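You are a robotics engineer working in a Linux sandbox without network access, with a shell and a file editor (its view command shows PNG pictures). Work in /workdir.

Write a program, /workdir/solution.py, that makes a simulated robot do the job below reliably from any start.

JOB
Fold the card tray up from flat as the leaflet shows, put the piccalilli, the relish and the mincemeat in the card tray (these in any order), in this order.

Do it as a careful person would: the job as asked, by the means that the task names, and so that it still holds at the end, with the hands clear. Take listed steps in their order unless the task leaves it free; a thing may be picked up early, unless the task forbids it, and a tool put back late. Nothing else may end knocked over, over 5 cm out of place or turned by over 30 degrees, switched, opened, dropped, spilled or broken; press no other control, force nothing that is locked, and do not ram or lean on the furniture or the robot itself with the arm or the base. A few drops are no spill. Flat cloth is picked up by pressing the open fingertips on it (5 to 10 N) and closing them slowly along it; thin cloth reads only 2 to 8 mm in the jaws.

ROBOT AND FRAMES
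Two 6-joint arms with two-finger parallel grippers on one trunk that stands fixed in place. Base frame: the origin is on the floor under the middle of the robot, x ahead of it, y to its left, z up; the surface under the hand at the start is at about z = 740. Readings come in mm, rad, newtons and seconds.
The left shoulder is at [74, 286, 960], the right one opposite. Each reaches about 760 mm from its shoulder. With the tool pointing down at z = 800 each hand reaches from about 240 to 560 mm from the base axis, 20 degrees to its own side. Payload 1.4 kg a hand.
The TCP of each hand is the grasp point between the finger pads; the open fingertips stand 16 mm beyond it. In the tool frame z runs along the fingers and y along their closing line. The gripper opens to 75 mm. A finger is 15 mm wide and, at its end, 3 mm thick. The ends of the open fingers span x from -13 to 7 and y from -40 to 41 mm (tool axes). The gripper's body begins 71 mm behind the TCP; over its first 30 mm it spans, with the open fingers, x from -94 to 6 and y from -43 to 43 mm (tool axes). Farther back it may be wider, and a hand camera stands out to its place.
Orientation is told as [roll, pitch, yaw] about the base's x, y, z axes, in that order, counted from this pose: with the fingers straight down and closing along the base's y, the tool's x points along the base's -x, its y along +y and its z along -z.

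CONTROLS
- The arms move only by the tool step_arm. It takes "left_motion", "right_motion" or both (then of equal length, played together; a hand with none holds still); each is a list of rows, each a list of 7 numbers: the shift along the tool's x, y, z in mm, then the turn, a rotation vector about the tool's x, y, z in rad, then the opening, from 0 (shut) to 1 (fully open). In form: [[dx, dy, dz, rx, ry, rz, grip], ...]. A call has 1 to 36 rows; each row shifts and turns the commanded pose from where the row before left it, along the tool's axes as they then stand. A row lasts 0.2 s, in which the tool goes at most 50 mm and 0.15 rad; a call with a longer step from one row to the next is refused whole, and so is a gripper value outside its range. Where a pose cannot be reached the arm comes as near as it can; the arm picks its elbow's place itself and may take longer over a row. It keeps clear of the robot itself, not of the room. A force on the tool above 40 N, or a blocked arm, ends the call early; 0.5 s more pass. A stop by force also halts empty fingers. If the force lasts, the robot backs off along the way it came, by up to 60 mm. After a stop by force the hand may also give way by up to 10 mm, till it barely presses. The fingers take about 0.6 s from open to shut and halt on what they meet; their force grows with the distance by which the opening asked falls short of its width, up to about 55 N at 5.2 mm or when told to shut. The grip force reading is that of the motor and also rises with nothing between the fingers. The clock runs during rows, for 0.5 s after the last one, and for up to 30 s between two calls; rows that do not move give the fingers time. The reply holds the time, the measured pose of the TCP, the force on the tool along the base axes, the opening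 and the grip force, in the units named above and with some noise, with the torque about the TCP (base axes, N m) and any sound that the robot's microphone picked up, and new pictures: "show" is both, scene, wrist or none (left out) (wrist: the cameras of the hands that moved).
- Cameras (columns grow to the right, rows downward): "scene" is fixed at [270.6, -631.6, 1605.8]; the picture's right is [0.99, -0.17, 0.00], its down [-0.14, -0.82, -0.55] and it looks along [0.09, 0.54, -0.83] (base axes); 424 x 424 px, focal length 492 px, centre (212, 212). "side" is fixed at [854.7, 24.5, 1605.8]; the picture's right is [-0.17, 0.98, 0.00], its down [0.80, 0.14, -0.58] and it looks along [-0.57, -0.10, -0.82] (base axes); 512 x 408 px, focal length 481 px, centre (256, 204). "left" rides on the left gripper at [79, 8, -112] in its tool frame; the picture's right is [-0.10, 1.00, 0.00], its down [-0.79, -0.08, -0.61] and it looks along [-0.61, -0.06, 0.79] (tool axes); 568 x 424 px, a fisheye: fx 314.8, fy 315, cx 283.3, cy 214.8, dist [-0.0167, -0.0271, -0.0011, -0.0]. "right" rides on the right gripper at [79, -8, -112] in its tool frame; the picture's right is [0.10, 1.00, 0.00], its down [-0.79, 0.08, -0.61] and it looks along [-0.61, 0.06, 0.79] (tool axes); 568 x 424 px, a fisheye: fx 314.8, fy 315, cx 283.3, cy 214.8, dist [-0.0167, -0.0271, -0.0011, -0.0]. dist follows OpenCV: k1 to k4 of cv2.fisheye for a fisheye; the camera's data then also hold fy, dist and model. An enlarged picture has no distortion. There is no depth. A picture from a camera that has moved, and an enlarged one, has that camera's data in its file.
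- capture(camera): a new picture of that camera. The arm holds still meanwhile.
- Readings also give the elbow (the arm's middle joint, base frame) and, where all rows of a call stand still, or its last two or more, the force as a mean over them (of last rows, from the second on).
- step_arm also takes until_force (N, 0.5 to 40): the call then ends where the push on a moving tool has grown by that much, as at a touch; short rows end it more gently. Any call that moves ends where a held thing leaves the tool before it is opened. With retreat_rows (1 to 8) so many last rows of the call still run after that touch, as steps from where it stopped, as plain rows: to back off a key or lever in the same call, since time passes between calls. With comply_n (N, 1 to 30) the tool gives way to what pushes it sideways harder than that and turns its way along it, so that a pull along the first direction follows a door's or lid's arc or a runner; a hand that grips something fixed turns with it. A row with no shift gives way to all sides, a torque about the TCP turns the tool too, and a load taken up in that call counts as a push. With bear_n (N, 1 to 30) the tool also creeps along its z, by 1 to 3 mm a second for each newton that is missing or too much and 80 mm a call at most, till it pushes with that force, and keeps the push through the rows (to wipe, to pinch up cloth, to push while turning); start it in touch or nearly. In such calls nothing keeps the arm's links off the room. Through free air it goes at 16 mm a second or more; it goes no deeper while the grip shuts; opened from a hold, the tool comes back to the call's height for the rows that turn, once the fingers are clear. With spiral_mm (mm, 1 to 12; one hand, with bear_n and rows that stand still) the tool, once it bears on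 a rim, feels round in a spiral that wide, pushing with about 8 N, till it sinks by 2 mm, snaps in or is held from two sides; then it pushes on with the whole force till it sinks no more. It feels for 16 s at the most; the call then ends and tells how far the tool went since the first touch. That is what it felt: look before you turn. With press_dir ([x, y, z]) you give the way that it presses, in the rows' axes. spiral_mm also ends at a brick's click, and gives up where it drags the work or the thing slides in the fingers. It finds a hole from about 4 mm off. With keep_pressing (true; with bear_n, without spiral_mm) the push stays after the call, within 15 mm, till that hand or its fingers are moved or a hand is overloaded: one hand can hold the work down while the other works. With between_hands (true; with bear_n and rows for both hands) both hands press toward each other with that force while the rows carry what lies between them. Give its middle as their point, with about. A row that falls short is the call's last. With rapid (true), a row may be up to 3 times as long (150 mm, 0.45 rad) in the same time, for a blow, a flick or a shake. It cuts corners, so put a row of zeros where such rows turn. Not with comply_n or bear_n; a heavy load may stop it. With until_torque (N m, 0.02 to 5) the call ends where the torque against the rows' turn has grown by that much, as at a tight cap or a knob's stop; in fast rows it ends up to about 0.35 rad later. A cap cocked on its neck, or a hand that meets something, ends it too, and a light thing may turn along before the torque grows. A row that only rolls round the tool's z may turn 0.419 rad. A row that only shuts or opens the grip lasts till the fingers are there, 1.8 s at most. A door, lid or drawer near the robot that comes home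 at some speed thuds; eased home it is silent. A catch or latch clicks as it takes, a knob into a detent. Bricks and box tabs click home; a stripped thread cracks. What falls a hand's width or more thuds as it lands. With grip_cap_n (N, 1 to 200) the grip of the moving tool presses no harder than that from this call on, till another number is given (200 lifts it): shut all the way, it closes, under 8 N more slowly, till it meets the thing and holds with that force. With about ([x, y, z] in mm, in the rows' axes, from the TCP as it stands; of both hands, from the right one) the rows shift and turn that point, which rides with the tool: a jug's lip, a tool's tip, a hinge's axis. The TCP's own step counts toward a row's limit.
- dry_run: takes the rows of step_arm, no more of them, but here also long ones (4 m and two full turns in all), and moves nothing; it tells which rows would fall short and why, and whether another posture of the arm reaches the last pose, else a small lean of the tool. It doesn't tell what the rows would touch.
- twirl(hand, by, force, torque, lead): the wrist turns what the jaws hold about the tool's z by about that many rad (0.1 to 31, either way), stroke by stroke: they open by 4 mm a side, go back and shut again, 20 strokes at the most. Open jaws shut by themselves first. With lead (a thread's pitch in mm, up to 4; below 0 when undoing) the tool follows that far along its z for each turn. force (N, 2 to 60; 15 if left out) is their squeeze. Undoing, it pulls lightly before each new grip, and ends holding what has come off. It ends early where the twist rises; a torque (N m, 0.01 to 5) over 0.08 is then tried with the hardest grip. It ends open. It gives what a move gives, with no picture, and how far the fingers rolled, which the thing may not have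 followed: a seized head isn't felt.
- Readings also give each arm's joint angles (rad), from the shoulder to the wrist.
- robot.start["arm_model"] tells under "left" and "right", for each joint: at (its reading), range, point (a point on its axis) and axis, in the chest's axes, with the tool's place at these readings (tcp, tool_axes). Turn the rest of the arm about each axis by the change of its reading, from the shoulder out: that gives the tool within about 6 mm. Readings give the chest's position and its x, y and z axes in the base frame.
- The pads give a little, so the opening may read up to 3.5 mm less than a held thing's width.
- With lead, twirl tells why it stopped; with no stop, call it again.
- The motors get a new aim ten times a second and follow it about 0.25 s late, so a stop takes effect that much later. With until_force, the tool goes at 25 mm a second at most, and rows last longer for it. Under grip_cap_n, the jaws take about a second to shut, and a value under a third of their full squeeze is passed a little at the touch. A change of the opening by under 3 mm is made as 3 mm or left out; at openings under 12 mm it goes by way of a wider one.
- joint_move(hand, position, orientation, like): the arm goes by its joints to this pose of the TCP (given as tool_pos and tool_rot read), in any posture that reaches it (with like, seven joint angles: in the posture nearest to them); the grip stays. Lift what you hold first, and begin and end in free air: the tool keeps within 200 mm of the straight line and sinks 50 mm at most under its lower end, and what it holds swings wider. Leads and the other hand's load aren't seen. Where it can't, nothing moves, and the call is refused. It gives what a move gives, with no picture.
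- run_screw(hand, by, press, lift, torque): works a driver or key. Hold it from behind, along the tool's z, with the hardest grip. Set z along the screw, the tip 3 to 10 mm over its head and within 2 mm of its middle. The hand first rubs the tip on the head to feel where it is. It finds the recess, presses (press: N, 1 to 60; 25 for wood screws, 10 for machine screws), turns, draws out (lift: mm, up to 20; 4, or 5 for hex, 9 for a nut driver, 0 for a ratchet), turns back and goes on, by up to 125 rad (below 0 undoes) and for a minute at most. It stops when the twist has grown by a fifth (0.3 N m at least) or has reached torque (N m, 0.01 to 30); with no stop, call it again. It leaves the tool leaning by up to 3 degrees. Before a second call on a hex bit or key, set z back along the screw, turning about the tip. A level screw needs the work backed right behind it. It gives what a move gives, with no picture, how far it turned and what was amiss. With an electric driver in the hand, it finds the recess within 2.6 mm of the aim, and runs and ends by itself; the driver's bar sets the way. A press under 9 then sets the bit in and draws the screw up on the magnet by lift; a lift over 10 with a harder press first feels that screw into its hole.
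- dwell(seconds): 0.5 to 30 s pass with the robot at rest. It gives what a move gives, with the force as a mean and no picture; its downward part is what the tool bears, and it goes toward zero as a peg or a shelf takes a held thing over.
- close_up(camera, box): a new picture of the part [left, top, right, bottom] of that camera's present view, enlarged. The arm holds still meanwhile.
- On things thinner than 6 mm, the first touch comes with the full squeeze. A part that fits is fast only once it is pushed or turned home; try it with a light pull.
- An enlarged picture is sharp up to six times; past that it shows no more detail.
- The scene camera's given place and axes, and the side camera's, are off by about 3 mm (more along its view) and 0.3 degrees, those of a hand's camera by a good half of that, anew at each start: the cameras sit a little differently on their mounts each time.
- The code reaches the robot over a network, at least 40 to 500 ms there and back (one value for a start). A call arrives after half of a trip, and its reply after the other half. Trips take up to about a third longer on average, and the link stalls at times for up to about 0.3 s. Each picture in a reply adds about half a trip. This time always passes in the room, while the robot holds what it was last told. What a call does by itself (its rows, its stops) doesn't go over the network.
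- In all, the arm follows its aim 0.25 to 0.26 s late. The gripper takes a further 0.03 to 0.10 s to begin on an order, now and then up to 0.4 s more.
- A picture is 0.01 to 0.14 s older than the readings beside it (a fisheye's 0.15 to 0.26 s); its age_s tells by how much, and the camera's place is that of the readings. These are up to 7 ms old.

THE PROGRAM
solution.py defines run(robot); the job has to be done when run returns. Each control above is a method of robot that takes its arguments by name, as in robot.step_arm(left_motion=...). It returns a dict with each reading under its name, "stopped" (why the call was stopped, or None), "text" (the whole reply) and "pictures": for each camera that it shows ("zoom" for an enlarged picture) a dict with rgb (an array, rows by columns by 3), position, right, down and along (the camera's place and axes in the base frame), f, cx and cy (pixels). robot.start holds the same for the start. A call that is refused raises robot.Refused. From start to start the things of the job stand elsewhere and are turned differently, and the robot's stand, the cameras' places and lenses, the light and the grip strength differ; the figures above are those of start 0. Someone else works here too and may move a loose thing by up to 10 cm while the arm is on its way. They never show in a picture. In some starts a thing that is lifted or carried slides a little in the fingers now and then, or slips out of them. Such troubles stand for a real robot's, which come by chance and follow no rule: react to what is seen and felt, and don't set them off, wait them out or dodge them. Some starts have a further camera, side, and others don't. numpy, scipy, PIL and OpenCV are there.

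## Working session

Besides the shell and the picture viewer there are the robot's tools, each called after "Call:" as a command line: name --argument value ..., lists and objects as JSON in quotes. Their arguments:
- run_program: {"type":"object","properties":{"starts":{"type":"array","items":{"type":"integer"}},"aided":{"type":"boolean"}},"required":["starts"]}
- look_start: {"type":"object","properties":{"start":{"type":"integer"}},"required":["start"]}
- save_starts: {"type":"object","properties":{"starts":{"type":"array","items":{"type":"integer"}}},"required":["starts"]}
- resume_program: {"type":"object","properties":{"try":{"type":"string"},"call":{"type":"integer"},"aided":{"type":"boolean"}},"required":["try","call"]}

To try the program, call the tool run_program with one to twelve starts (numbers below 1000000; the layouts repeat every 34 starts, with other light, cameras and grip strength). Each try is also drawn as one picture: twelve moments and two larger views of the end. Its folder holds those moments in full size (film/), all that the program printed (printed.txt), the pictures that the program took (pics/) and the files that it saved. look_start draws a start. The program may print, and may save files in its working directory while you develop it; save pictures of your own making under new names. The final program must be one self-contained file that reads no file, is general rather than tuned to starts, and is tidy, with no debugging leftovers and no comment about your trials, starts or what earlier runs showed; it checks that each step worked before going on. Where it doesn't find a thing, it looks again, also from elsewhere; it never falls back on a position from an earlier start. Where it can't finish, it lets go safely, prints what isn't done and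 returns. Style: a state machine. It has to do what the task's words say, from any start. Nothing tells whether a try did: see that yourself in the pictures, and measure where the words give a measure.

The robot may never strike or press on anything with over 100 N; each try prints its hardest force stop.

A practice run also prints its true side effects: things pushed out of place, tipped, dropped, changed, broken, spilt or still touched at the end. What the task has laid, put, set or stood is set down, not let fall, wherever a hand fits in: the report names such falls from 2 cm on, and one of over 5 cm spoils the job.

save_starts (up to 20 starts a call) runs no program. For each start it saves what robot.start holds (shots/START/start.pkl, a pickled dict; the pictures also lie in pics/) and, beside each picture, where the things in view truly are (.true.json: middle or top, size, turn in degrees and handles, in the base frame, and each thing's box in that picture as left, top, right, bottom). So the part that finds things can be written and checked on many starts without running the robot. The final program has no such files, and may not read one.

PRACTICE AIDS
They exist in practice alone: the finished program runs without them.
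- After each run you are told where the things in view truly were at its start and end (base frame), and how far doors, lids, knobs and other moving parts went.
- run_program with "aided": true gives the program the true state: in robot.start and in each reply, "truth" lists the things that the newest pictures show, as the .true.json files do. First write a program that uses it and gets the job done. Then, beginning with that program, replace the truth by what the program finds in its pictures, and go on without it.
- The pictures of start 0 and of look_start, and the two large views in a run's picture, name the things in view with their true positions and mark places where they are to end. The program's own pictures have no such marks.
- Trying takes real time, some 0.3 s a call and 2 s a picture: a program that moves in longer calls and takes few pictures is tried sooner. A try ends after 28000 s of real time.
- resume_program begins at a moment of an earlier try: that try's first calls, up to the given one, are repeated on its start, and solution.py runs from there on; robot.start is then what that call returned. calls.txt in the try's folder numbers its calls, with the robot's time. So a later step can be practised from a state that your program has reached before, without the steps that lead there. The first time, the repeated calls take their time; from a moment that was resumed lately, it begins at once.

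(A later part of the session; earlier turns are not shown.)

```bash
cd /workdir; cat src/40_tray.py src/70_moving.py
```

```text
# -------------------------------------------------------------------------- tray

CARD = 3.0                                  # thickness; the hinges lie in its middle
HALF_WIDTH, HALF_LENGTH = 56.5, 113.3       # of the base
WALL_HEIGHT, WALL_END = 48.5, 110.0         # of a long wall; the ears hinge on its ends
OUTER, TOP, INNER = 48.0, 6.8, 46.1         # the three panels of an end
TABS = 2                                    # on the edge of each end's last panel
BLANK_WIDTH = HALF_WIDTH + WALL_HEIGHT      # half sizes of the flat blank
BLANK_LENGTH = HALF_LENGTH + OUTER + TOP + INNER
JAR_RADIUS, JAR_HEIGHT, LID_RADIUS, LABEL_RADIUS = 26.0, 70.0, 22.5, 17.0


def box(a0, a1, b0, b1):
    return [(a0, b0), (a1, b0), (a1, b1), (a0, b1)]


def sample_outline(corners, step=5.0):
    """Points along a counter-clockwise outline, and the outward normals there."""
    points, normals = [], []
    for a, b in zip(np.array(corners, float), np.roll(corners, -1, 0)):
        length = norm(b - a)
        along = (b - a) / length
        for t in np.linspace(2.5, length - 2.5, int(length / step)):
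            points.append(a + t * along)
            normals.append((along[1], -along[0]))
    return np.array(points), np.array(normals)


def split_outline(corners, step=30.0):
    """The outline with its long sides split, as a fisheye bends them."""
    sides = zip(np.array(corners, float), np.roll(corners, -1, 0))
    return np.vstack([np.linspace(a, b, int(norm(b - a) / step) + 1, endpoint=False) for a, b in sides])


EAR_SHAPE = [(3.5, 0), (46, 0), (44.5, 27), (30.5, 52), (7.5, 52), (3.5, 48)]
END_SHAPES = [box(-58.3, 58.3, 0, OUTER), box(-54, 54, 0, TOP), [(-54, 0), (54, 0), (51.3, INNER), (-51.3, INNER)]]
SHAPES = ([box(-HALF_WIDTH, HALF_WIDTH, -HALF_LENGTH, HALF_LENGTH)]
          + [box(0, WALL_HEIGHT, -WALL_END, WALL_END), EAR_SHAPE, EAR_SHAPE] * 2 + END_SHAPES * 2)
OUTLINES = [split_outline(shape) for shape in SHAPES]


def edge_samples():
    """Panel, place and normal of points on the panels' edges, leaving out the tabs."""
    rows = []
    for panel, shape in enumerate(SHAPES):
        for point, normal in zip(*sample_outline(shape)):
            if not (shape is END_SHAPES[2] and normal[1] > 0.9 and 18 < abs(point[0]) < 42):
                rows.append([panel, *point, *normal])
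    rows = np.array(rows)
    return rows[:, 0].astype(int), rows[:, 1:3], rows[:, 3:5]


EDGE_PANELS, EDGE_POINTS, EDGE_NORMALS = edge_samples()

# A tray is told by 15 numbers: x, y and yaw of its frame, and its hinges (0 flat, 90 folded).
POSE = [0, 1, 2]
WALL = {1: 3, -1: 4}
EAR = {(1, 1): 5, (1, -1): 6, (-1, 1): 7, (-1, -1): 8}      # by end and side
CHAIN = {1: [9, 10, 11], -1: [12, 13, 14]}                  # outer, top and inner hinge


class Tray:
    def __init__(self, values):
        self.values = np.array(values, float)

    @classmethod
    def flat(cls, frame):
        return cls([frame.x, frame.y, frame.yaw] + [0] * 12)

    @property
    def frame(self):
        return Frame(*self.values[POSE])

    def wall(self, side):
        return self.values[WALL[side]]

    def ear(self, end, side):
        return self.values[EAR[end, side]]

    def outer(self, end):
        return self.values[CHAIN[end][0]]

    def flap(self, end):
        """Angle between the table and the last panel of an end."""
        return self.values[CHAIN[end]].sum()

    def but(self, index, value):
        values = self.values.copy()
        values[index] = value
        return Tray(values)

    def at(self, frame):
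        return self.but(POSE, astuple(frame))

    def panels(self):
        """For each panel: its origin, its two axes and the normal of its inner face."""
        x, y, z = np.eye(3)
        panels = [(z * CARD / 2, x, y, z)]
        for side in SIGNS:
            c, s = cos_sin(self.wall(side))
            hinge, up, inward = vec(side * HALF_WIDTH, 0, CARD / 2), side * c * x + s * z, c * z - side * s * x
            panels.append((hinge, up, y, inward))
            for end in SIGNS:
                c, s = cos_sin(self.ear(end, side))
                panels.append((hinge + end * WALL_END * y, up, end * c * y + s * inward, c * inward - end * s * y))
        for end in SIGNS:
            hinge = vec(0, end * HALF_LENGTH, CARD / 2)
            for length, angle in zip((OUTER, TOP, INNER), np.cumsum(self.values[CHAIN[end]])):
                c, s = cos_sin(angle)
                panels.append((hinge, x, end * c * y + s * z, c * z - end * s * y))
                hinge = hinge + length * panels[-1][2]
        panels = np.array(panels) @ self.frame.axes.T
        panels[:, 0] += self.frame.origin
        return panels

    def faces(self, eye):
        """The panels as they are seen from `eye`: each by the face that looks that way."""
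        panels = self.panels()
        facing = np.sign(((eye - panels[:, 0]) * panels[:, 3]).sum(1))
        panels[:, 0] += facing[:, None] * panels[:, 3] * CARD / 2
        return panels

    def edges(self, eye):
        """The edge samples in the base frame, and their outward normals."""
        faces = self.faces(eye)[EDGE_PANELS]
        span = faces[:, 1:3]
        return (faces[:, 0] + np.einsum("nk,nki->ni", EDGE_POINTS, span),
                np.einsum("nk,nki->ni", EDGE_NORMALS, span))

    def polygons(self, eye):
        return [face[0] + outline @ face[1:3] for face, outline in zip(self.faces(eye), OUTLINES)]


# ----------------------------------------------------------------- moving things
#
# These steps work in the base frame, with heights counted from the table.

GRASP_HEIGHT, HOVER = 46.0, 90.0
DRAG_HOVER = 100.0
OVER_RIM = WALL_HEIGHT + 20
LOW_CARRY = 14.0                # a jar travels this close to the table where nothing is in its way


def leaned(heading, lean):
    """Tool axes turned by `heading` about the vertical, the hand leaning toward its camera's side."""
    return rot_z(heading) @ rot_y(-lean) @ DOWN


def in_the_way(spots, blank, home):
    """Which spots for jars lie where the hands work, or where the blank passes on its way home."""
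    spots = np.c_[np.atleast_2d(spots), np.full(len(np.atleast_2d(spots)), TABLE)]
    x, y, _ = home.from_base(spots).T
    blocking = (x < 180) & (abs(y) < 395)
    for part in np.linspace(0, 1, 6):
        x, y, _ = abs(blank.toward(home, part).from_base(spots)).T
        blocking |= (x < BLANK_WIDTH + 60) & (y < BLANK_LENGTH + 60)
    return blocking


class Mover:
    """Drags the blank and carries jars, clear of the room, the tray and the other jars."""

    def __init__(self, arms, tray, other_jars):
        self.arms, self.room, self.tray = arms, arms.surroundings, tray
        arms.frame = Frame()
        card = tray.edges(vec(0, 0, 2 * TABLE))[0]
        self.posts = np.array([(x, y, 3, z) for x, y, z in card if z > TABLE + 8]
                              + [(*jar, JAR_RADIUS, TABLE + JAR_HEIGHT) for jar in other_jars]).reshape(-1, 4)

    def gaps(self, centres, radii):
        """Level and upright gaps between balls and the posts that stand for things on the table."""
        level = norm(centres[:, None, :2] - self.posts[None, :, :2]) - radii[:, None] - self.posts[:, 2]
        return level, (centres[:, 2] - radii)[:, None] - self.posts[:, 3]

    def clearance(self, sign, way):
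        """The room that a hand has at a waypoint, to its limits and to everything round it."""
        aim = self.arms.resolve(way, self.arms.aim[sign])
        centres, radii = hand_balls(aim.position, aim.axes, aim.opening)
        return min(self.arms.room(sign, [way]), np.maximum(*self.gaps(centres, radii)).min(initial=np.inf))

    # ---- the blank

    def plan_drag(self, frames):
        """For each hand a point on the blank and tool axes that serve all along the frames, or None."""
        points = [(x, y) for x in (-85, -40, 0, 40) for y in (40, 95, 145)]
        options = {}
        for sign in SIGNS:
            options[sign] = []
            for (x, y), heading, lean in itertools.product(points, (0, -45, -90), (0, 12)):
                point, axes = vec(x, sign * y, CARD), leaned(sign * heading, lean)
                ways = [Way(frame.to_base(point) - vec(0, 0, TABLE), axes, 0) for frame in frames]
                hovers = [replace(way, at=way.at + vec(0, 0, DRAG_HOVER)) for way in (ways[0], ways[-1])]
                room = min(self.room.support([way.at for way in ways]).min() - 10,
                           *(self.clearance(sign, way) for way in ways + hovers))
                if room > 10:
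                    joints = [self.arms.commanded_joints(sign, self.arms.resolve(way, self.arms.aim[sign]))[0]
                              for way in ways]
                    merit = min(room, 25) - lean - abs(heading) / 15 - (abs(x + 20) + abs(y - 120)) / 10
                    options[sign].append((merit, point, axes, joints))
            options[sign].sort(key=lambda option: -option[0])
        pairs = itertools.product(*(options[sign][:30] for sign in SIGNS))
        for pair in sorted(pairs, key=lambda pair: -pair[0][0] - pair[1][0]):
            (_, a, _, left), (_, b, _, right) = pair
            if norm(a - b) > 130 and min(map(gap_between_arms, left, right)) > 50:
                return {sign: option[1:3] for sign, option in zip(SIGNS, pair)}
        return None

    def drag(self, home):
        """Slide the blank toward `home` under two fingertips."""
        for part in (1, 0.6, 0.3):
            frames = [self.tray.frame.toward(home, part * k / 3) for k in range(4)]
            if plan := self.plan_drag(frames):
                break
        else:
            raise Trouble("the hands cannot both reach the blank")
        paths = {s: [frame.to_base(plan[s][0]) - vec(0, 0, TABLE) for frame in frames] for s in SIGNS}
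        self.arms.move({s: [Way(paths[s][0] + vec(0, 0, DRAG_HOVER), plan[s][1], 0)] for s in SIGNS})
        landed = self.arms.land({s: Way(paths[s][0], plan[s][1], 0) for s in SIGNS})
        lead = {sign: vec(0, 0, landed[sign][2] - CARD) for sign in SIGNS}

        def pulled(sign, station, rows):
            way = (paths[sign][-1] - paths[sign][0])[:2]
            return Way(paths[sign][station] + lead[sign], rows=rows, force=(*(4.5 * way / max(norm(way), 1)), -10))

        self.arms.move({s: [pulled(s, k, 5 if k else 3) for k in range(4)] + [wait()] for s in SIGNS})
        for _ in range(3):
            lags = {s: (paths[s][-1] - self.arms.where(s)) * vec(1, 1, 0) for s in SIGNS}
            if max(map(norm, lags.values())) < 3:
                break
            lead = {s: lead[s] + lags[s] * min(1, 12 / max(norm(lags[s]), 1)) for s in SIGNS}
            self.arms.move({s: [pulled(s, -1, 3), wait()] for s in SIGNS})
        ends = {s: vec(*self.arms.where(s)[:2], landed[s][2]) for s in SIGNS}
        self.arms.move({s: [Way(ends[s], rows=2, force=(0, 0, -10)), Way(rows=2), Way(ends[s] + vec(0, 0, DRAG_HOVER))]
                        for s in SIGNS})

    # ---- jars

    @staticmethod
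    def at_jar(spot, heading, lean, lift=0.0, opening=None, rows=1):
        return Way((*spot, GRASP_HEIGHT + lift), leaned(heading, lean), opening, rows, np.zeros(3))

    def best_heading(self, sign, spot, lean):
        """The heading with the most room for a hand to take or leave a jar at `spot`, or None."""
        visits, merits = {}, {}
        for heading in range(-120 * sign, 61 * sign, 15 * sign):
            visits[heading] = [self.at_jar(spot, heading, lean, lift, FULL) for lift in (HOVER, 0)]
            room = min(self.clearance(sign, way) for way in visits[heading])
            if room > 8:
                merits[heading] = min(room, 25) - abs(heading + 40 * sign) / 30
        ranked = sorted(merits, key=merits.get, reverse=True)
        return next((heading for heading in ranked if not self.arms.meets_body(sign, visits[heading])), None)

    def grips(self, jar, leans):
        """The ways to take a jar, as hand, heading and lean, the most upright first."""
        for lean, sign in itertools.product(leans, sorted(SIGNS, key=lambda s: -s * jar[1])):
            heading = self.best_heading(sign, jar, lean)
            if heading is not None:
                yield sign, heading, lean

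    def route(self, grip, start, goal, goal_heading, last_lift=LOW_CARRY):
        """Waypoints that carry a jar along a straight line, rising only over what stands there."""
        _, heading, lean = grip
        parts = np.linspace(0, 1, int(max(norm(goal - start) / 25, abs(goal_heading - heading) / 6)) + 2)
        stations = [(start + (goal - start) * part, heading + (goal_heading - heading) * part) for part in parts]
        lifts = []
        for spot, turn in stations:
            centres, radii = hand_balls(vec(*spot, TABLE + GRASP_HEIGHT), leaned(turn, lean), 2 * JAR_RADIUS)
            level, upright = self.gaps(np.vstack([centres, (*spot, TABLE + JAR_RADIUS)]), np.r_[radii, JAR_RADIUS])
            lifts.append(max(LOW_CARRY, 18 - upright[level < 22].min(initial=np.inf)))
        lifts[-1] = max(lifts[-1], last_lift)
        lifts = ndimage.maximum_filter1d(lifts, 3, mode="nearest")
        return [self.at_jar(spot, turn, lean, after, rows=3 if abs(after - before) > 5 else 1)
                for (spot, turn), before, after in zip(stations, np.r_[0, lifts], lifts)]

    def is_passable(self, sign, route, room):
        return self.arms.room(sign, route) > room and not self.arms.meets_body(sign, route[::2])

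    def plan_parking(self, jar, home):
        """A grip, and the nearest free spot out of the way with the heading to leave the jar there."""
        spots = table_grid(np.arange(240, 620, 15), np.arange(-600, 601, 15), 0).reshape(-1, 3)
        free = (self.room.support(spots) > 55) & (self.room.clearance(spots) > 90)
        free &= self.gaps(spots, np.zeros(len(spots)))[0].min(1, initial=np.inf) > 70
        free &= norm(spots[:, :2] - jar) > 30
        for shift in ((0, 0), (15, 15), (15, -15), (-15, 15), (-15, -15)):
            free &= ~in_the_way(spots[:, :2] + shift, self.tray.frame, home)
        spots = sorted(spots[free, :2], key=lambda spot: norm(spot - jar))
        for grip in self.grips(jar, (0, 12, 24, 36, 48, -15)):
            sign, _, lean = grip
            for spot in (spot for spot in spots if norm(spot - vec(60, 300 * sign)) < 490 and spot[1] * sign > 0):
                there = self.best_heading(sign, spot, lean)
                if (there is not None and self.best_heading(sign, spot, 12) is not None
                        and self.is_passable(sign, self.route(grip, jar, spot, there), 0)):
                    return grip, spot, there
        raise Trouble("there is no way to move a jar aside")

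    def plan_loading(self, jar, slots):
        """A grip, and one of the slots along the tray with the heading to leave the jar there; or None."""
        frame = self.tray.frame
        for grip in self.grips(jar, (0, 12, 24)):
            sign, _, lean = grip
            slot = max(slots, key=lambda y: sign * y)
            spot, heading = frame.to_base((0, slot, 0))[:2], frame.yaw - 90 * sign
            ends = [self.at_jar(spot, heading, lean, lift) for lift in (0, HOVER)]
            if self.is_passable(sign, self.route(grip, jar, spot, heading, OVER_RIM) + ends, 8):
                return grip, spot, heading
        return None

    def hover(self, jar, grip):
        """Bring the open hand over a jar; gives where the jar is seen from there, or None."""
        sign, heading, lean = grip
        self.arms.move({sign: [self.at_jar(jar, heading, lean, HOVER, FULL), wait(3)]})
        xs, ys = (np.arange(c - 70, c + 70, 1.5) for c in jar)
        lids = [vec(x, y) for x, y, score in find_lids(self.arms.picture(sign), xs, ys) if score > 0.25]
        return min(lids, key=lambda lid: norm(lid - jar), default=None)

    def holds_jar(self, sign):
        return self.arms.width(sign) > JAR_RADIUS and self.arms.aim[sign].opening == 0

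    def take(self, jar, grip):
        sign, heading, lean = grip
        self.arms.move({sign: [self.at_jar(jar, heading, lean, 45, rows=2), self.at_jar(jar, heading, lean, rows=4),
                               wait(1), wait(4, 40), wait(2, 0)]})
        if abs(self.arms.width(sign) - 2 * JAR_RADIUS) > 6:
            raise Trouble("the hand did not get the jar by its body")

    def carry(self, grip, *route):
        self.arms.move({grip[0]: self.route(grip, *route) + [wait(1)]}, carrying=True)
        if not self.holds_jar(grip[0]):
            raise Trouble("the jar has slipped from the hand")

    def set_down(self, grip, spot, heading, floor=0.0):
        """Lower the jar till the hand stays behind its command, then open and rise."""
        arms, (sign, _, lean) = self.arms, grip

        def height():
            return arms.where(sign)[2] - GRASP_HEIGHT

        for lift in floor + vec(52, 39, 26, 19, 12, 5, -2, -8):
            if lift < height():
                arms.move({sign: [self.at_jar(spot, heading, lean, lift, rows=3), wait(1)]}, carrying=True)
                if height() > lift + 5:
                    break
        if floor and height() > floor + 18:
            raise Trouble("the jar rests on something above the tray's floor")
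        arms.move({sign: [self.at_jar(spot, heading, lean, height()), wait(4, 68), wait(1),
                          self.at_jar(spot, heading, lean, HOVER, rows=5)]})

    def put_back(self, grip, spot):
        """Stand the held jar where it was taken from."""
        sign, heading, lean = grip
        here = self.arms.where(sign)
        self.arms.move({sign: [Way((*here[:2], GRASP_HEIGHT + HOVER), rows=4, tip=np.zeros(3)),
                               self.at_jar(spot, heading, lean, HOVER)]}, carrying=True)
        self.set_down(grip, spot, heading)
```

```bash
cd /workdir; cat src/90_job.py; cat tmp/j3.py; cat tmp/j2.py
```

```text
# --------------------------------------------------------------------------- job

JARS = 3
SLOT = 62.0                     # from the tray's middle to the outer jars
MAX_TRIES = 8                   # of one step

# Poses to look from: x, y (toward the hand's own side) and z of the fingertips, heading and lean.
SURVEY_POSES = ((330, 160, 200, 0, 8), (340, 400, 200, 0, 8), (400, 330, 190, -90, 0),
                (400, 170, 170, -60, 0), (330, 200, 180, 30, 20))
SECOND_SURVEY_POSES = ((420, 250, 240, 0, 20), (380, 430, 200, 45, 10), (440, 300, 200, -70, 10),
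                       (300, 300, 180, -100, 0), (400, 150, 160, 0, 0))
TRAY_POSES = ((-25, 140, 165, 0, 0), (0, 150, 180, -90, 0))
CALIBRATION_POSES = TRAY_POSES + ((-40, 150, 110, -120, 0), (10, 150, 110, -50, 25), (40, 160, 110, -20, -15),
                                  (40, 120, 120, 50, 0))


class Job:
    """The state machine.  Each state does its work and returns the next state with its arguments."""

    def __init__(self, robot):
        self.arms = Arms(robot)
        self.tray = self.home = None
        self.jars = []                          # x and y of each jar, in the base frame
        self.jars_in_doubt = False
        self.held = None                        # number and grip of the jar in a hand
        self.batches = []                       # sightings of the flat blank
        self.tuned = False
        self.just_moved = False                 # the last step brought the tray to its working place
        self.locked = set()                     # ends whose tabs are home
        self.tries = collections.Counter()

    def run(self):
        state = (self.survey,)
        while state:
            try:
                state = state[0](*state[1:])
            except Trouble as trouble:
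                print(f"{state[0].__name__}: {trouble}")
                state = (self.recover,) if self.allowed(self.recover, limit=20) else None
        self.report()

    def allowed(self, *step, limit=MAX_TRIES):
        """Count a try of a step; False once it has been tried too often."""
        self.tries[step] += 1
        return self.tries[step] <= limit

    # ---- looking

    def views_from(self, frame, poses):
        """Pictures of both hands from these poses, or from nearer the robot where there is no room."""
        def viewpoint(sign, x, y, z, heading, lean):
            ways = [Way((x - back, sign * y, z), leaned(sign * heading, lean), FULL) for back in range(0, 101, 20)]
            return self.arms.roomiest(ways, lambda way: {sign: [way]})

        self.arms.frame, views = frame, []
        for pose in poses:
            self.arms.move({sign: [viewpoint(sign, *pose), wait()] for sign in SIGNS})
            if not views:
                self.arms.anchor()
            views += [self.arms.picture(sign) for sign in SIGNS]
        return views

    def calibrate(self, views, frame, sightings):
        """Add views of the flat blank to the arms' calibration."""
        for _ in range(2):
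            frame = calibrate(self.arms.calibration, self.batches + [(frame, sightings)])[-1]
            sightings = [seen for view in views if (seen := sight_blank(view, frame))]
        self.batches.append((frame, sightings))
        self.tray = self.tray.at(calibrate(self.arms.calibration, self.batches)[-1])
        self.arms.recalibrated()

    def see_jars(self, views):
        self.jars = find_jars(views, np.arange(170, 780, 1.5), np.arange(-620, 620, 1.5))[:JARS]

    def check_jars(self, views):
        """Measure the jars in the tray anew; doubt the rest if one shows in the way or is gone from the tray."""
        x, y = self.home.x, self.home.y
        seen = find_jars(views, np.arange(x - 200, x + 200, 1.5), np.arange(y - 420, y + 420, 1.5))
        missing = set(self.loaded())
        for jar in seen:
            number = next((k for k, known in enumerate(self.jars) if norm(jar - known) < 22), None)
            if number in missing:
                missing.remove(number)
                self.jars[number] = jar
            elif number is None and in_the_way(jar, self.tray.frame, self.home)[0]:
                self.jars_in_doubt |= self.arms.surroundings.support(jar)[0] > 0
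        self.jars_in_doubt |= bool(missing)

    def survey(self):
        """Find the blank, the jars and the free room on the table."""
        views = []
        for poses in (SURVEY_POSES, SECOND_SURVEY_POSES):
            views += self.views_from(Frame(), poses)
            frame, sightings = find_blank(views)
            if all(sum(seen.view.calibration.sign == s for seen in sightings) >= 2 for s in SIGNS):
                self.tray, self.batches = Tray.flat(frame), []
                self.calibrate(views, frame, sightings)
                self.see_jars(views)
                if len(self.jars) == JARS:
                    break
        if self.tray is None:
            return (self.survey,) if self.allowed(self.survey, limit=1) else None
        self.arms.surroundings = Room(views, self.tray.frame, self.jars)
        self.home = choose_home(self.arms)
        return (self.decide,)

    def seek_jars(self):
        """Look the whole table over for the jars."""
        views = []
        for poses in (SURVEY_POSES, SECOND_SURVEY_POSES):
            views += self.views_from(Frame(), poses)
            self.see_jars(views)
            if len(self.jars) == JARS:
                break
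        self.jars_in_doubt = False
        return (self.look,)

    def fixed_hinges(self):
        """The hinges that a locked end holds."""
        return [k for end in self.locked for k in CHAIN[end] + [EAR[end, 1], EAR[end, -1], *WALL.values()]]

    def look(self):
        """Measure the tray from above its working place, or from elsewhere if it is not seen well."""
        views = []
        over = replace(self.home, y=np.clip(self.tray.frame.y, -80, 110))
        for frame, poses in ((over, TRAY_POSES), (Frame(), SURVEY_POSES)):
            views += self.views_from(frame, poses)
            tray, share = fit_tray(views, self.tray, self.fixed_hinges())
            if share > 0.85 - 0.12 * (JARS if self.jars_in_doubt and self.locked else len(self.loaded())):
                self.tray = tray
                self.check_jars(views)
                return (self.decide,)
        raise Trouble("the tray is not seen as it should be")

    def tune(self):
        """Calibrate the arms where they will fold, and feel for the height of the fingertips."""
        views = self.views_from(self.home, CALIBRATION_POSES)
        frame = fit_tray(views[:4], self.tray)[0].frame
        self.calibrate(views, frame, [seen for view in views if (seen := sight_blank(view, frame))])
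        arms = self.arms
        arms.frame = self.tray.frame
        arms.move({s: [Way((-10, s * 140, 110), DOWN, 0)] for s in SIGNS})
        landed = arms.land({s: Way((-10, s * 140, CARD - 3), DOWN, 0) for s in SIGNS})
        arms.move({s: [Way(landed[s], rows=3, force=(0, 0, -18)), wait()] for s in SIGNS})
        errors = {s: CARD - arms.where(s)[2] for s in SIGNS}
        arms.move({s: [Way(rows=2), Way(landed[s] + vec(0, 0, 110)), above(s)] for s in SIGNS})
        for sign in SIGNS:
            arms.calibration[sign].tip_lift += errors[sign]
        arms.recalibrated()
        self.tuned = True
        return (self.decide,)

    # ---- deciding

    def place(self, number):
        """Where a jar stands in the tray's frame."""
        return self.tray.frame.from_base((*self.jars[number], TABLE))[:2]

    def loaded(self):
        """The numbers of the jars that stand in the tray."""
        inside = vec(HALF_WIDTH - 15, HALF_LENGTH - 20)
        return [k for k in range(len(self.jars)) if self.locked and (abs(self.place(k)) < inside).all()]

    def loose(self):
        """The numbers of the jars that are not in the tray, the nearest to it first."""
        return sorted(set(range(len(self.jars))) - set(self.loaded()), key=lambda k: norm(self.place(k)))

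    def is_astray(self, fold):
        """Whether the tray has to go to its working place before this step."""
        frame = self.tray.frame
        off = max(norm(frame.origin - self.home.origin) / 30, abs(frame.yaw - self.home.yaw) / 6)
        if self.just_moved or not 0.25 < off < 1:
            return off >= 1
        here, there = (room_for(self.arms, tray, [fold]) for tray in (self.tray, self.tray.at(self.home)))
        return here < min(ENOUGH_ROOM, there - 5)

    def next_fold(self):
        """The next step of folding with its arguments, or None.  Two tries at pressing a wall are enough."""
        needed = folds_needed(self.tray, self.home, [end for end in SIGNS if end not in self.locked])
        return next((fold for fold in needed if fold[0] is not press_wall or self.tries[(self.fold, *fold)] < 2), None)

    def next_step(self):
        if (self.jars_in_doubt or len(self.jars) < JARS) and self.tries[self.seek_jars,] < (8 if self.jars_in_doubt else 2):
            return (self.seek_jars,)
        if len(self.locked) == 2:
            return (self.load, self.loose()[0]) if self.loose() else None
        for number in self.loose():
            if in_the_way(self.jars[number], self.tray.frame, self.home)[0]:
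                return self.park, number
        fold = self.next_fold()
        if self.is_astray(fold):
            return (self.fold, shift_tray, self.home) if max(map(self.tray.wall, SIGNS)) > 55 else (self.drag,)
        return (self.fold, *fold) if self.tuned else (self.tune,)

    def decide(self):
        step = self.next_step()
        return step if step and self.allowed(*step) else (self.finish,)

    # ---- folding

    def drag(self):
        Mover(self.arms, self.tray, self.jars).drag(self.home)
        self.tray, self.just_moved = self.tray.at(self.home), True
        return (self.look,)

    def fold(self, step, *arguments):
        self.arms.frame, self.just_moved = self.tray.frame, step is shift_tray
        self.tray = step(self.arms, self.tray, *arguments)
        if step is press_end and self.arms.clicks * self.tries[(self.fold, step, *arguments)] >= TABS:
            self.locked.add(arguments[0])
            self.tray, self.arms.clicks = self.tray.but(self.fixed_hinges(), 89), 0
        return (self.look,)

    # ---- jars

    def mover_for(self, number):
        return Mover(self.arms, self.tray, self.jars[:number] + self.jars[number + 1:])

    def pick_up(self, mover, number, grip):
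        """Take a jar; False if it is not where it was.  The jars are in doubt till it stands again."""
        sign, self.jars_in_doubt = grip[0], True
        self.arms.frame = self.home
        self.arms.move({sign: [Way((0, sign * 220, 160))], -sign: [Way((0, -sign * 300, 180), across(-sign), FULL)]})
        self.arms.frame = Frame()
        seen = mover.hover(self.jars[number], grip)
        if seen is None or norm(seen - self.jars[number]) > 25:
            return False
        self.jars[number] = seen
        mover.take(seen, grip)
        self.held = number, grip
        return True

    def put_down(self, mover, spot, heading, floor=0.0):
        number, grip = self.held
        mover.set_down(grip, spot, heading, floor)
        self.jars[number], self.held, self.jars_in_doubt = spot, None, False

    def park(self, number):
        """Stand a jar aside, where a hand can later take it from straight above."""
        mover = self.mover_for(number)
        grip, spot, heading = mover.plan_parking(self.jars[number], self.home)
        if not self.pick_up(mover, number, grip):
            return (self.decide,)
        mover.carry(grip, self.jars[number], spot, heading)
        self.put_down(mover, spot, heading)
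        return (self.decide,) if any(in_the_way(self.jars, self.tray.frame, self.home)) else (self.look,)

    def free_slots(self):
        """Where along the tray a further jar fits."""
        taken = np.array([self.place(number)[1] for number in self.loaded()])

        def gap(y):
            return abs(y - taken).min(initial=np.inf) - 2 * JAR_RADIUS

        return [y for y in (-SLOT, 0, SLOT) if gap(y) > 6] or [max(np.arange(-SLOT - 6, SLOT + 7), key=gap)]

    def load(self, number):
        mover, frame = self.mover_for(number), self.tray.frame
        plan = mover.plan_loading(self.jars[number], self.free_slots())
        if plan is None:
            return self.park, number
        grip, spot, heading = plan
        if not self.pick_up(mover, number, grip):
            return (self.decide,)
        mover.carry(grip, self.jars[number], spot, heading, OVER_RIM)
        now = fit_tray([self.arms.picture(-grip[0])], self.tray, self.fixed_hinges())[0].frame
        if norm(now.origin - frame.origin) > 18:
            raise Trouble("the tray has been moved")
        self.put_down(mover, spot, heading, CARD)
        return (self.look,)

    # ---- ending

    def let_go(self):
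        """Stop pushing, open the hands a little and draw them back and up, one after the other."""
        arms = self.arms
        arms.frame = Frame()
        for sign in SIGNS:
            arms.attempt({sign: [Way(rows=2), wait(3, min(FULL, arms.width(sign) + 22))]})
        for sign in sorted(SIGNS, key=lambda s: -arms.where(s)[2]):
            here, axes = arms.where(sign), arms.aim[sign].axes
            if here[2] < 130:
                backs = [here - reach * axes[:, 2] for reach in (55, 25, 0)]
                any(arms.attempt({sign: [Way(back, rows=3), Way((*back[:2], top))]})
                    for top in (140, 90) for back in backs)

    def recover(self):
        if self.held:
            (number, grip), self.held = self.held, None
            mover = self.mover_for(number)
            if mover.holds_jar(grip[0]):
                mover.put_back(grip, self.jars[number])
        self.let_go()
        return (self.look if self.home else self.survey,)

    def finish(self):
        self.arms.frame = self.home
        self.arms.attempt({s: [Way((0, s * 260, 200), opening=FULL)] for s in SIGNS})
        return None

    def report(self):
        undone = []
        if self.tray is None:
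            undone.append("the blank was not found")
        elif len(self.locked) < 2:
            undone.append("the tray is not folded and locked")
        if len(self.loaded()) < JARS:
            undone.append(f"{JARS - len(self.loaded())} of the jars are not in the tray")
        print("Not done: " + "; ".join(undone) if undone else "Done: the tray is folded and holds the three jars.")


def run(robot):
    Job(robot).run()
exec(open('/workdir/tmp/st.py').read())
import glob
Q0=vec(0,.5,1.4,np.pi-1.9,0,0)
def truej(C,q):
    z=C.values[:6]; sh=forward(Q0,C.sign)[0]-forward(Q0+z,C.sign)[0]; P,A=forward(q+z,C.sign); return inverse(P+sh,A,C.sign)
class Reh(Rehearsal):
    def move(self,ways,carrying=False):
        for s,path in ways.items():
            for w in path:
                a=self.aim[s]=self.resolve(w,self.aim[s]); C=self.calibration[s]; q0,sp0=C.joints(a.position,a.axes); q,sp=truej(C,q0)
                m=np.degrees(np.minimum(JOINT_HIGH-q,q-JOINT_LOW))[3:]; key=self.label; W=self.worst.setdefault(key,[99,99,99])
                W[:]=np.minimum(W,[sp,m.min(),sp0])
if __name__=='__main__':
  for run in sorted(glob.glob('/workdir/runs/103_*'))+sorted(glob.glob('/workdir/runs/098_*'))+sorted(glob.glob('/workdir/runs/095_*')):
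    job,_,_=load(sorted(glob.glob(run+'/state*.pkl'))[-1]); r=Reh(job.arms,job.home); r.worst={}; tray=Tray.flat(job.home)
    for step,*a in folds_needed(Tray.flat(job.home),job.home):
        r.label=step.__name__+''.join('+' if x>0 else '-' for x in a if not isinstance(x,Frame)); tray=step(r,tray,*a)
    print(run[-7:],astuple(job.home)[:2],[np.degrees(job.arms.calibration[s].values[3]).round(1).tolist() for s in SIGNS],*['%s sp%.0f j%.0f rd%.0f;'%(k,*v) for k,v in r.worst.items() if v[0]<15 or v[1]<3 or v[2]<15])
exec(open('/workdir/tmp/st.py').read())
import glob,sys,time
from multiprocessing import Pool
def f(run):
    job,_,_=load(sorted(glob.glob(run+'/state*.pkl'))[-1]); t=time.time(); home=choose_home(job.arms); t=time.time()-t
    b=Tray.flat(home); out=[]; tray=b
    for fold in folds_needed(b,home):
        r=room_for(job.arms,tray,[fold]); tray=fold[0](Rehearsal(job.arms,home),tray,*fold[1:])
        if r<8: out.append('%s%s:%.0f'%(fold[0].__name__,[x for x in fold[1:] if not isinstance(x,Frame)],r))
    return run[-12:]+str((astuple(job.home),astuple(home),round(t)))+' '.join(out)
if __name__=='__main__':
    for l in Pool(2).map(f,sorted(glob.glob('/workdir/runs/098_*'))+sorted(glob.glob('/workdir/runs/095_*'))): print(l)
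```

```bash
cd /workdir; cat src/50_vision.py
```

```text
# ------------------------------------------------------------------------ vision

def disc(radius):
    return cv2.getStructuringElement(cv2.MORPH_ELLIPSE, (2 * radius + 1, 2 * radius + 1))


def sample(image, pixels, outside=0.0):
    """Values of an image between its pixels; `pixels` has rows and columns of points."""
    pixels = np.asarray(pixels, np.float32) - 0.5
    return cv2.remap(image.astype(np.float32), pixels[..., 0], pixels[..., 1], cv2.INTER_LINEAR,
                     borderMode=cv2.BORDER_CONSTANT, borderValue=outside)


class View:
    """A picture of a hand's camera, sorted into green card, bare table and the robot's dark parts."""

    def __init__(self, picture, joints, calibration):
        self.joints, self.calibration = joints, calibration
        self.focal, self.centre = vec(picture["f"], picture["fy"]), vec(picture["cx"], picture["cy"])
        self.distortion = np.r_[np.asarray(picture["dist"], float)[::-1], 1.0]
        rgb = picture["rgb"].astype(np.float32)
        self.contrast = rgb[..., 1] - rgb[..., 0]
        self.blue, self.chroma = np.log(rgb[..., 2] + 4), np.log((rgb[..., 2] + 4) / (rgb[..., 0] + 4))
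        smooth = cv2.GaussianBlur(rgb, (0, 0), 0.8) + 4
        green, pale = np.log(smooth[..., 1] / smooth[..., 0]), np.log(smooth[..., 2] / smooth[..., 1])
        red, light = pale - 1.3 * green, smooth.mean(2)
        woody = (red < 0.03) & (pale < -0.25) & (green < -0.08)
        woody &= light >= (np.median(light[woody]) if woody.any() else 0)
        red, pale, light = (a - np.median(a[woody]) if woody.any() else a for a in (red, pale, np.log(light)))
        self.card = green > 0.12
        self.table = (abs(red) < 0.11) & (pale > -0.25) & (pale < 0.12) & (light > -1.2)
        dark = ((light < -1.2) | ((light < -0.6) & (pale > 0.15))) & ~self.card
        self.hidden = cv2.dilate(cv2.morphologyEx(dark.astype(np.uint8), cv2.MORPH_OPEN, disc(3)), disc(2)) > 0
        self.evidence = np.where(self.card, 1, np.where(self.hidden, 0, -1)).astype(np.float32)

    def camera(self):
        return self.calibration.camera(self.joints)

    def project(self, points, camera=None):
        place, axes = camera or self.camera()
        p = (points - place) @ axes
        radius = np.hypot(p[..., 0], p[..., 1]) + 1e-9
        angle = np.minimum(np.arctan2(radius, p[..., 2]), 1.3)
        scale = angle * np.polyval(self.distortion, angle**2) / radius
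        return self.centre + self.focal * p[..., :2] * scale[..., None]

    def silhouette(self, tray, camera):
        mask = np.zeros(self.card.shape, np.uint8)
        polygons = tray.polygons(camera[0])
        corners = np.round((self.project(np.vstack(polygons), camera) - 0.5) * 16).astype(np.int32)
        for polygon in np.split(corners, np.cumsum([len(p) for p in polygons])[:-1]):
            cv2.fillPoly(mask, [polygon], 1, shift=4)
        return mask

    def find_edges(self, tray, camera, reach):
        """Where the tray's silhouette is seen: its edge samples, their pixels and the normals there."""
        points, normals = tray.edges(camera[0])
        pixels = self.project(points, camera)
        ahead = self.project(points + np.cross(normals, tray.panels()[EDGE_PANELS, 3]), camera) - pixels
        out = np.c_[ahead[:, 1], -ahead[:, 0]] / (norm(ahead)[:, None] + 1e-9)
        out *= np.sign(((self.project(points + normals, camera) - pixels) * out).sum(1))[:, None]
        steps = np.arange(-reach - 3, reach + 3.01, 0.5)
        lines = pixels[:, None] + steps[None, :, None] * out[:, None]
        mask = cv2.morphologyEx(self.silhouette(tray, camera), cv2.MORPH_CLOSE, disc(2))
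        near = sample(mask, pixels[:, None] + vec(-3, 2.5, 5)[None, :, None] * out[:, None])
        on_rim = (near[:, 0] > 0.9) & (near[:, 1:].max(1) < 0.1)
        contrast, evidence = sample(self.contrast, lines), sample(self.evidence, lines)
        fall = (contrast[:, 4:-8] - contrast[:, 8:-4]) * ((evidence[:, :-12] > 0.9) & (evidence[:, 12:] < -0.9))
        rows, best = np.arange(len(fall)), np.clip(fall.argmax(1), 1, fall.shape[1] - 2)
        before, peak, after = (fall[rows, best + k] for k in (-1, 0, 1))
        offset = steps[6 + best] + 0.5 * np.clip(0.5 * (before - after) / (before - 2 * peak + after - 1e-6), -1, 1)
        found = on_rim & (peak > 3) & (before > 0) & (after > 0)
        return np.flatnonzero(found), (pixels + offset[:, None] * out)[found], out[found]


def nudged(camera, change):
    return camera[0] + change[:3], from_rotvec(change[3:]) @ camera[1]


def fit_edges(views, tray, tray_spread, camera_spread, reaches):
    """Fit the tray's numbers and the cameras' poses, each within its spread, to the silhouettes.

    Gives the tray, the cameras, the fit's Jacobian and the misfits in pixels.
    """
    free = np.flatnonzero(tray_spread)
    spread = np.r_[tray_spread[free], np.tile(camera_spread, len(views))]
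    cameras = [view.camera() for view in views]

    def unpack(x):
        changes = x[len(free):].reshape(-1, 6)
        return tray.but(free, tray.values[free] + x[:len(free)]), list(map(nudged, cameras, changes))

    def misfits(x):
        now, poses = unpack(x)
        return np.concatenate([((view.project(now.edges(pose[0])[0][index], pose) - pixels) * out).sum(1)
                               for view, pose, (index, pixels, out) in zip(views, poses, edges)])

    def residuals(x, soft):
        e = misfits(x)
        return np.r_[np.sign(e) * soft * np.sqrt(np.log1p((e / soft)**2)), x / spread]

    x = np.zeros(len(spread))
    for reach in reaches:
        now, poses = unpack(x)
        edges = [view.find_edges(now, pose, reach) for view, pose in zip(views, poses)]
        fit = least_squares(residuals, x, x_scale=spread, args=(max(0.7, reach / 5),), max_nfev=8)
        x = fit.x
    return (*unpack(x), fit.jac, misfits(x))


def table_grid(xs, ys, height):
    x, y = np.meshgrid(xs, ys, indexing="ij")
    return np.stack([x, y, np.full_like(x, TABLE + height, float)], -1)


def blank_template(yaw, cell):
    """+1 on the flat blank and -1 in a band round it, with the blank's middle in the centre."""
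    half = int(260 / cell)
    mask = np.zeros((2 * half + 1, 2 * half + 1), np.uint8)
    for polygon in Tray.flat(Frame(yaw=yaw)).polygons(vec(0, 0, 2 * TABLE)):
        cv2.fillPoly(mask, [np.round(polygon[:, 1::-1] / cell + half).astype(np.int32)], 1)
    return 2 * mask.astype(np.float32) - cv2.dilate(mask, disc(int(24 / cell)))


def match_blank(view, yaws, cell=6.0):
    """The share of the blank that is seen, and its frame, where it best matches the view."""
    xs, ys = np.arange(-60, 1000, cell), np.arange(-800, 800, cell)
    evidence = sample(view.evidence, view.project(table_grid(xs, ys, CARD)))
    matches = []
    for yaw in yaws:
        template = blank_template(yaw, cell)
        _, score, _, (j, i) = cv2.minMaxLoc(cv2.matchTemplate(evidence, template, cv2.TM_CCORR))
        half = len(template) // 2
        matches.append((score / abs(template).sum(), Frame(xs[i + half], ys[j + half], yaw)))
    return max(matches, key=lambda match: match[0])


@dataclass
class Sighting:
    """A camera's pose in the frame of the flat blank, and the weights of its errors."""
    view: View
    place: np.ndarray
    axes: np.ndarray
    weights: np.ndarray


def sight_blank(view, frame):
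    """Measure the camera's pose from the outline of the flat blank; None if too little shows."""
    spread = vec(40, 40, 40, 0.12, 0.12, 0.12)
    _, [(place, axes)], jac, misfits = fit_edges([view], Tray.flat(frame), np.zeros(15), spread, (20, 12, 6, 3, 3))
    if len(misfits) < 55 or np.median(abs(misfits)) > 0.6:
        return None
    covariance = np.linalg.inv(jac.T @ jac) + np.diag(vec(0.7, 0.7, 0.7, 0.0025, 0.0025, 0.0025)**2)
    weights = np.linalg.inv(np.linalg.cholesky(covariance))
    return Sighting(view, frame.from_base(place), frame.axes.T @ axes, weights)


def calibrate(calibrations, batches):
    """Fit both arms' errors to batches [(frame of the blank, sightings)]; gives the fitted frames."""
    spread = np.tile(Calibration.SPREAD, 2)

    def apply(x):
        for sign, values in zip(SIGNS, x[:30].reshape(2, 15)):
            calibrations[sign].values = values.copy()
        return [Frame(*pose) for pose in x[30:].reshape(-1, 3)]

    def residuals(x):
        errors = []
        for frame, (_, sightings) in zip(apply(x), batches):
            for seen in sightings:
                place, axes = seen.view.camera()
                turn = to_rotvec(axes @ (frame.axes @ seen.axes).T)
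                errors.append(seen.weights @ np.r_[place - frame.to_base(seen.place), turn])
        return np.concatenate(errors + [x[:30] / spread])

    start = np.concatenate([calibrations[s].values for s in SIGNS] + [(f.x, f.y, f.yaw) for f, _ in batches])
    scale = np.r_[spread, np.tile((10, 10, 2), len(batches))]
    return apply(least_squares(residuals, start, x_scale=scale, loss="soft_l1", f_scale=2.5, max_nfev=30).x)


def find_blank(views):
    """The flat blank's frame and the sightings of it, from views that may be badly calibrated."""
    share, frame = max((match_blank(view, np.arange(-90, 90, 6)) for view in views), key=lambda m: m[0])
    if share < 0.5:
        return None, []
    sightings = []
    for view in views:
        share, own = match_blank(view, frame.yaw + np.arange(-12, 13, 3))
        if share > 0.35 and norm(own.origin - frame.origin) < 110:
            sightings.append(sight_blank(view, own))
    return frame, [seen for seen in sightings if seen]


# The states that an end goes through: flat, flap up by either hinge, creased, half rolled, rolled.
CHAIN_STATES = ((0, 0, 0), (0, 0, 30), (0, 0, 54), (0, 55, 0), (40, 2, 53), (52, 35, 75), (90, 75, 104))


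def fit_tray(views, expected, known=()):
    """The tray that explains the views best, and the share of its silhouette that is seen as card.

    The numbers with the indices `known`, and what the silhouettes do not tell, stay as expected.
    """
    cameras = [view.camera() for view in views]
    free = np.isin(np.arange(15), known, invert=True)
    reluctance = vec(0, 0, 0, 30, 30, *[1] * 10)        # pixels that a degree has to explain
    unit = np.eye(15)
    shifts = [unit[0], unit[1], 0.4 * unit[2]]
    bends = [2 * unit[k] for k in range(3, 15) if free[k]]
    bends += [2 * (unit[a] - unit[b]) for chain in CHAIN.values() for a, b in itertools.combinations(chain, 2) if free[a]]
    choices = ([(index, range(0, 91, 15)) for index in WALL.values()]
               + [(index, range(-30, 91, 15)) for index in EAR.values()]
               + [(chain, CHAIN_STATES) for chain in CHAIN.values()])

    def masks(tray):
        return [view.silhouette(tray, camera) for view, camera in zip(views, cameras)]

    def score(tray):
        seen = sum(cv2.mean(view.evidence, mask)[0] * cv2.countNonZero(mask) for view, mask in zip(views, masks(tray)))
        return seen / len(views) - reluctance @ abs(tray.values - expected.values)

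    def choose(tray):
        for index, values in choices:
            if free[index].all():
                tray = max([tray] + [tray.but(index, value) for value in values], key=score)
        return tray

    def climb(tray, moves, scales):
        best = score(tray)
        for scale in scales:
            for move in moves * 2:
                for step in (scale * move, -scale * move):
                    while (better := score(Tray(tray.values + step))) > best:
                        tray, best = Tray(tray.values + step), better
        return tray

    tray = max((choose(climb(first, shifts, (24, 8, 3))) for first in (expected, choose(expected))), key=score)
    tray = climb(choose(climb(tray, shifts + bends, (6, 3))), shifts + bends, (1.5,))
    spread = vec(8, 8, 3, 1, 1, *[8] * 10) * free
    tray = fit_edges(views, tray, spread, vec(1, 1, 1, 0.004, 0.004, 0.004), (6, 3))[0]
    inside = np.concatenate([view.evidence[mask > 0] for view, mask in zip(views, masks(tray))])
    return tray, (inside > 0).sum() / max(1, (inside != 0).sum())


def find_lids(view, xs, ys):
    """The round white labels on standing jars, brighter or paler than the gold round them: x, y and contrast."""
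    grid = table_grid(xs, ys, JAR_HEIGHT + 1)
    pixels = view.project(grid)
    white = cv2.GaussianBlur(np.dstack([sample(view.blue, pixels), 2 * sample(view.chroma, pixels)]), (0, 0), 0.7)
    usable = sample(~view.hidden & ~view.card, pixels) > 0.9
    cell = xs[1] - xs[0]

    def at(radius, angle):
        shift = np.float32([[1, 0, 0], [0, 1, 0]])
        shift[:, 2] = -radius / cell * cos_sin(angle)[::-1]
        return cv2.warpAffine(white, shift, usable.shape[::-1], borderMode=cv2.BORDER_REPLICATE)

    steps = [np.maximum(*cv2.split(at(LABEL_RADIUS - 3, a) - at(LABEL_RADIUS + 2.5, a))) for a in range(0, 360, 22)]
    steps = np.sort(steps, 0)
    score = np.where(cv2.blur(usable.astype(np.float32), (15, 15)) > 0.7, steps[1:5].mean(0), 0)
    peaks = np.argwhere((score > 0.12) & (score == ndimage.maximum_filter(score, int(30 / cell))))
    return [(*centre_of_label(view, grid[i, j]), score[i, j]) for i, j in peaks]


def centre_of_label(view, guess):
    """The middle of a lid's label, from its rim all round."""
    rays = np.array([[*cos_sin(a), 0] for a in range(0, 360, 12)])
    radii = LABEL_RADIUS + np.arange(-5, 5.01, 0.5)
    pale = sample(np.exp(view.chroma), view.project(guess + rays[:, None] * radii[None, :, None]))
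    rim = radii[2 + (pale[:, :-4] - pale[:, 4:]).argmax(1)]
    fit = least_squares(lambda x: rays[:, :2] @ x[:2] + x[2] - rim, vec(0, 0, LABEL_RADIUS), loss="soft_l1")
    return guess[:2] + fit.x[:2]


def find_jars(views, xs, ys):
    """Places of jars, the surest first."""
    lids = np.array([lid for view in views for lid in find_lids(view, xs, ys)]).reshape(-1, 3)
    jars = []
    while len(lids):
        near = norm(lids[:, None, :2] - lids[None, :, :2]) < 14
        best = (near @ lids[:, 2]).argmax()
        group = lids[near[best]]
        if group[:, 2].sum() < 0.7:
            break
        jars.append(np.average(group[:, :2], 0, group[:, 2]))
        lids = lids[norm(lids[:, :2] - jars[-1]) > 40]
    return jars


class Room:
    """Where the table is bare, and how high whatever stands behind that may be."""
    CELL = 4.0
    XS, YS = np.arange(100, 860, CELL), np.arange(-720, 720, CELL)

    def __init__(self, views, blank, jars):
        grid = table_grid(self.XS, self.YS, 0)
        bare = np.zeros(grid.shape[:2], np.uint8)
        for view in views:
            seen = (sample(view.table, view.project(grid)) > 0.5).astype(np.uint8)
            bare |= cv2.morphologyEx(seen, cv2.MORPH_OPEN, disc(2))
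        for polygon in Tray.flat(blank).polygons(vec(0, 0, 2 * TABLE)):
            cv2.fillPoly(bare, [np.round(self.cells(polygon)[::-1].T).astype(np.int32)], 1)
        for jar in jars:
            bare[norm(grid[..., :2] - jar) < JAR_RADIUS + 8] = 1
        holes = ndimage.label(cv2.morphologyEx(bare, cv2.MORPH_CLOSE, disc(6)) == 0)[0]
        bare = (holes == 0) | (np.bincount(holes.ravel())[holes] * self.CELL**2 < 120**2)
        parts = ndimage.label(ndimage.binary_opening(bare, disc(5)))[0]
        bare = parts == parts[tuple(np.round(self.cells(blank.origin)).astype(int))]
        self.inset = self.CELL * (ndimage.distance_transform_edt(bare) - ndimage.distance_transform_edt(~bare))
        behind = ~bare & np.maximum.accumulate(bare, 0)
        self.gap = self.CELL * ndimage.distance_transform_edt(~behind)
        self.height = np.minimum(350, 2.2 * self.CELL * np.cumsum(behind, 0))

    def cells(self, points):
        points = np.asarray(points, float)
        return np.array([points[..., 0] - self.XS[0], points[..., 1] - self.YS[0]]) / self.CELL

    def read(self, layer, points):
        return ndimage.map_coordinates(layer, self.cells(np.atleast_2d(points)), order=1, mode="nearest")

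    def support(self, points):
        """How far the points lie within the bare table."""
        return self.read(self.inset, points)

    def clearance(self, points):
        """About how far the points are from what stands behind the bare table."""
        points = np.atleast_2d(points)
        above = points[:, 2] - TABLE - self.read(self.height, points)
        return self.read(self.gap, points) + 0.4 * above
```

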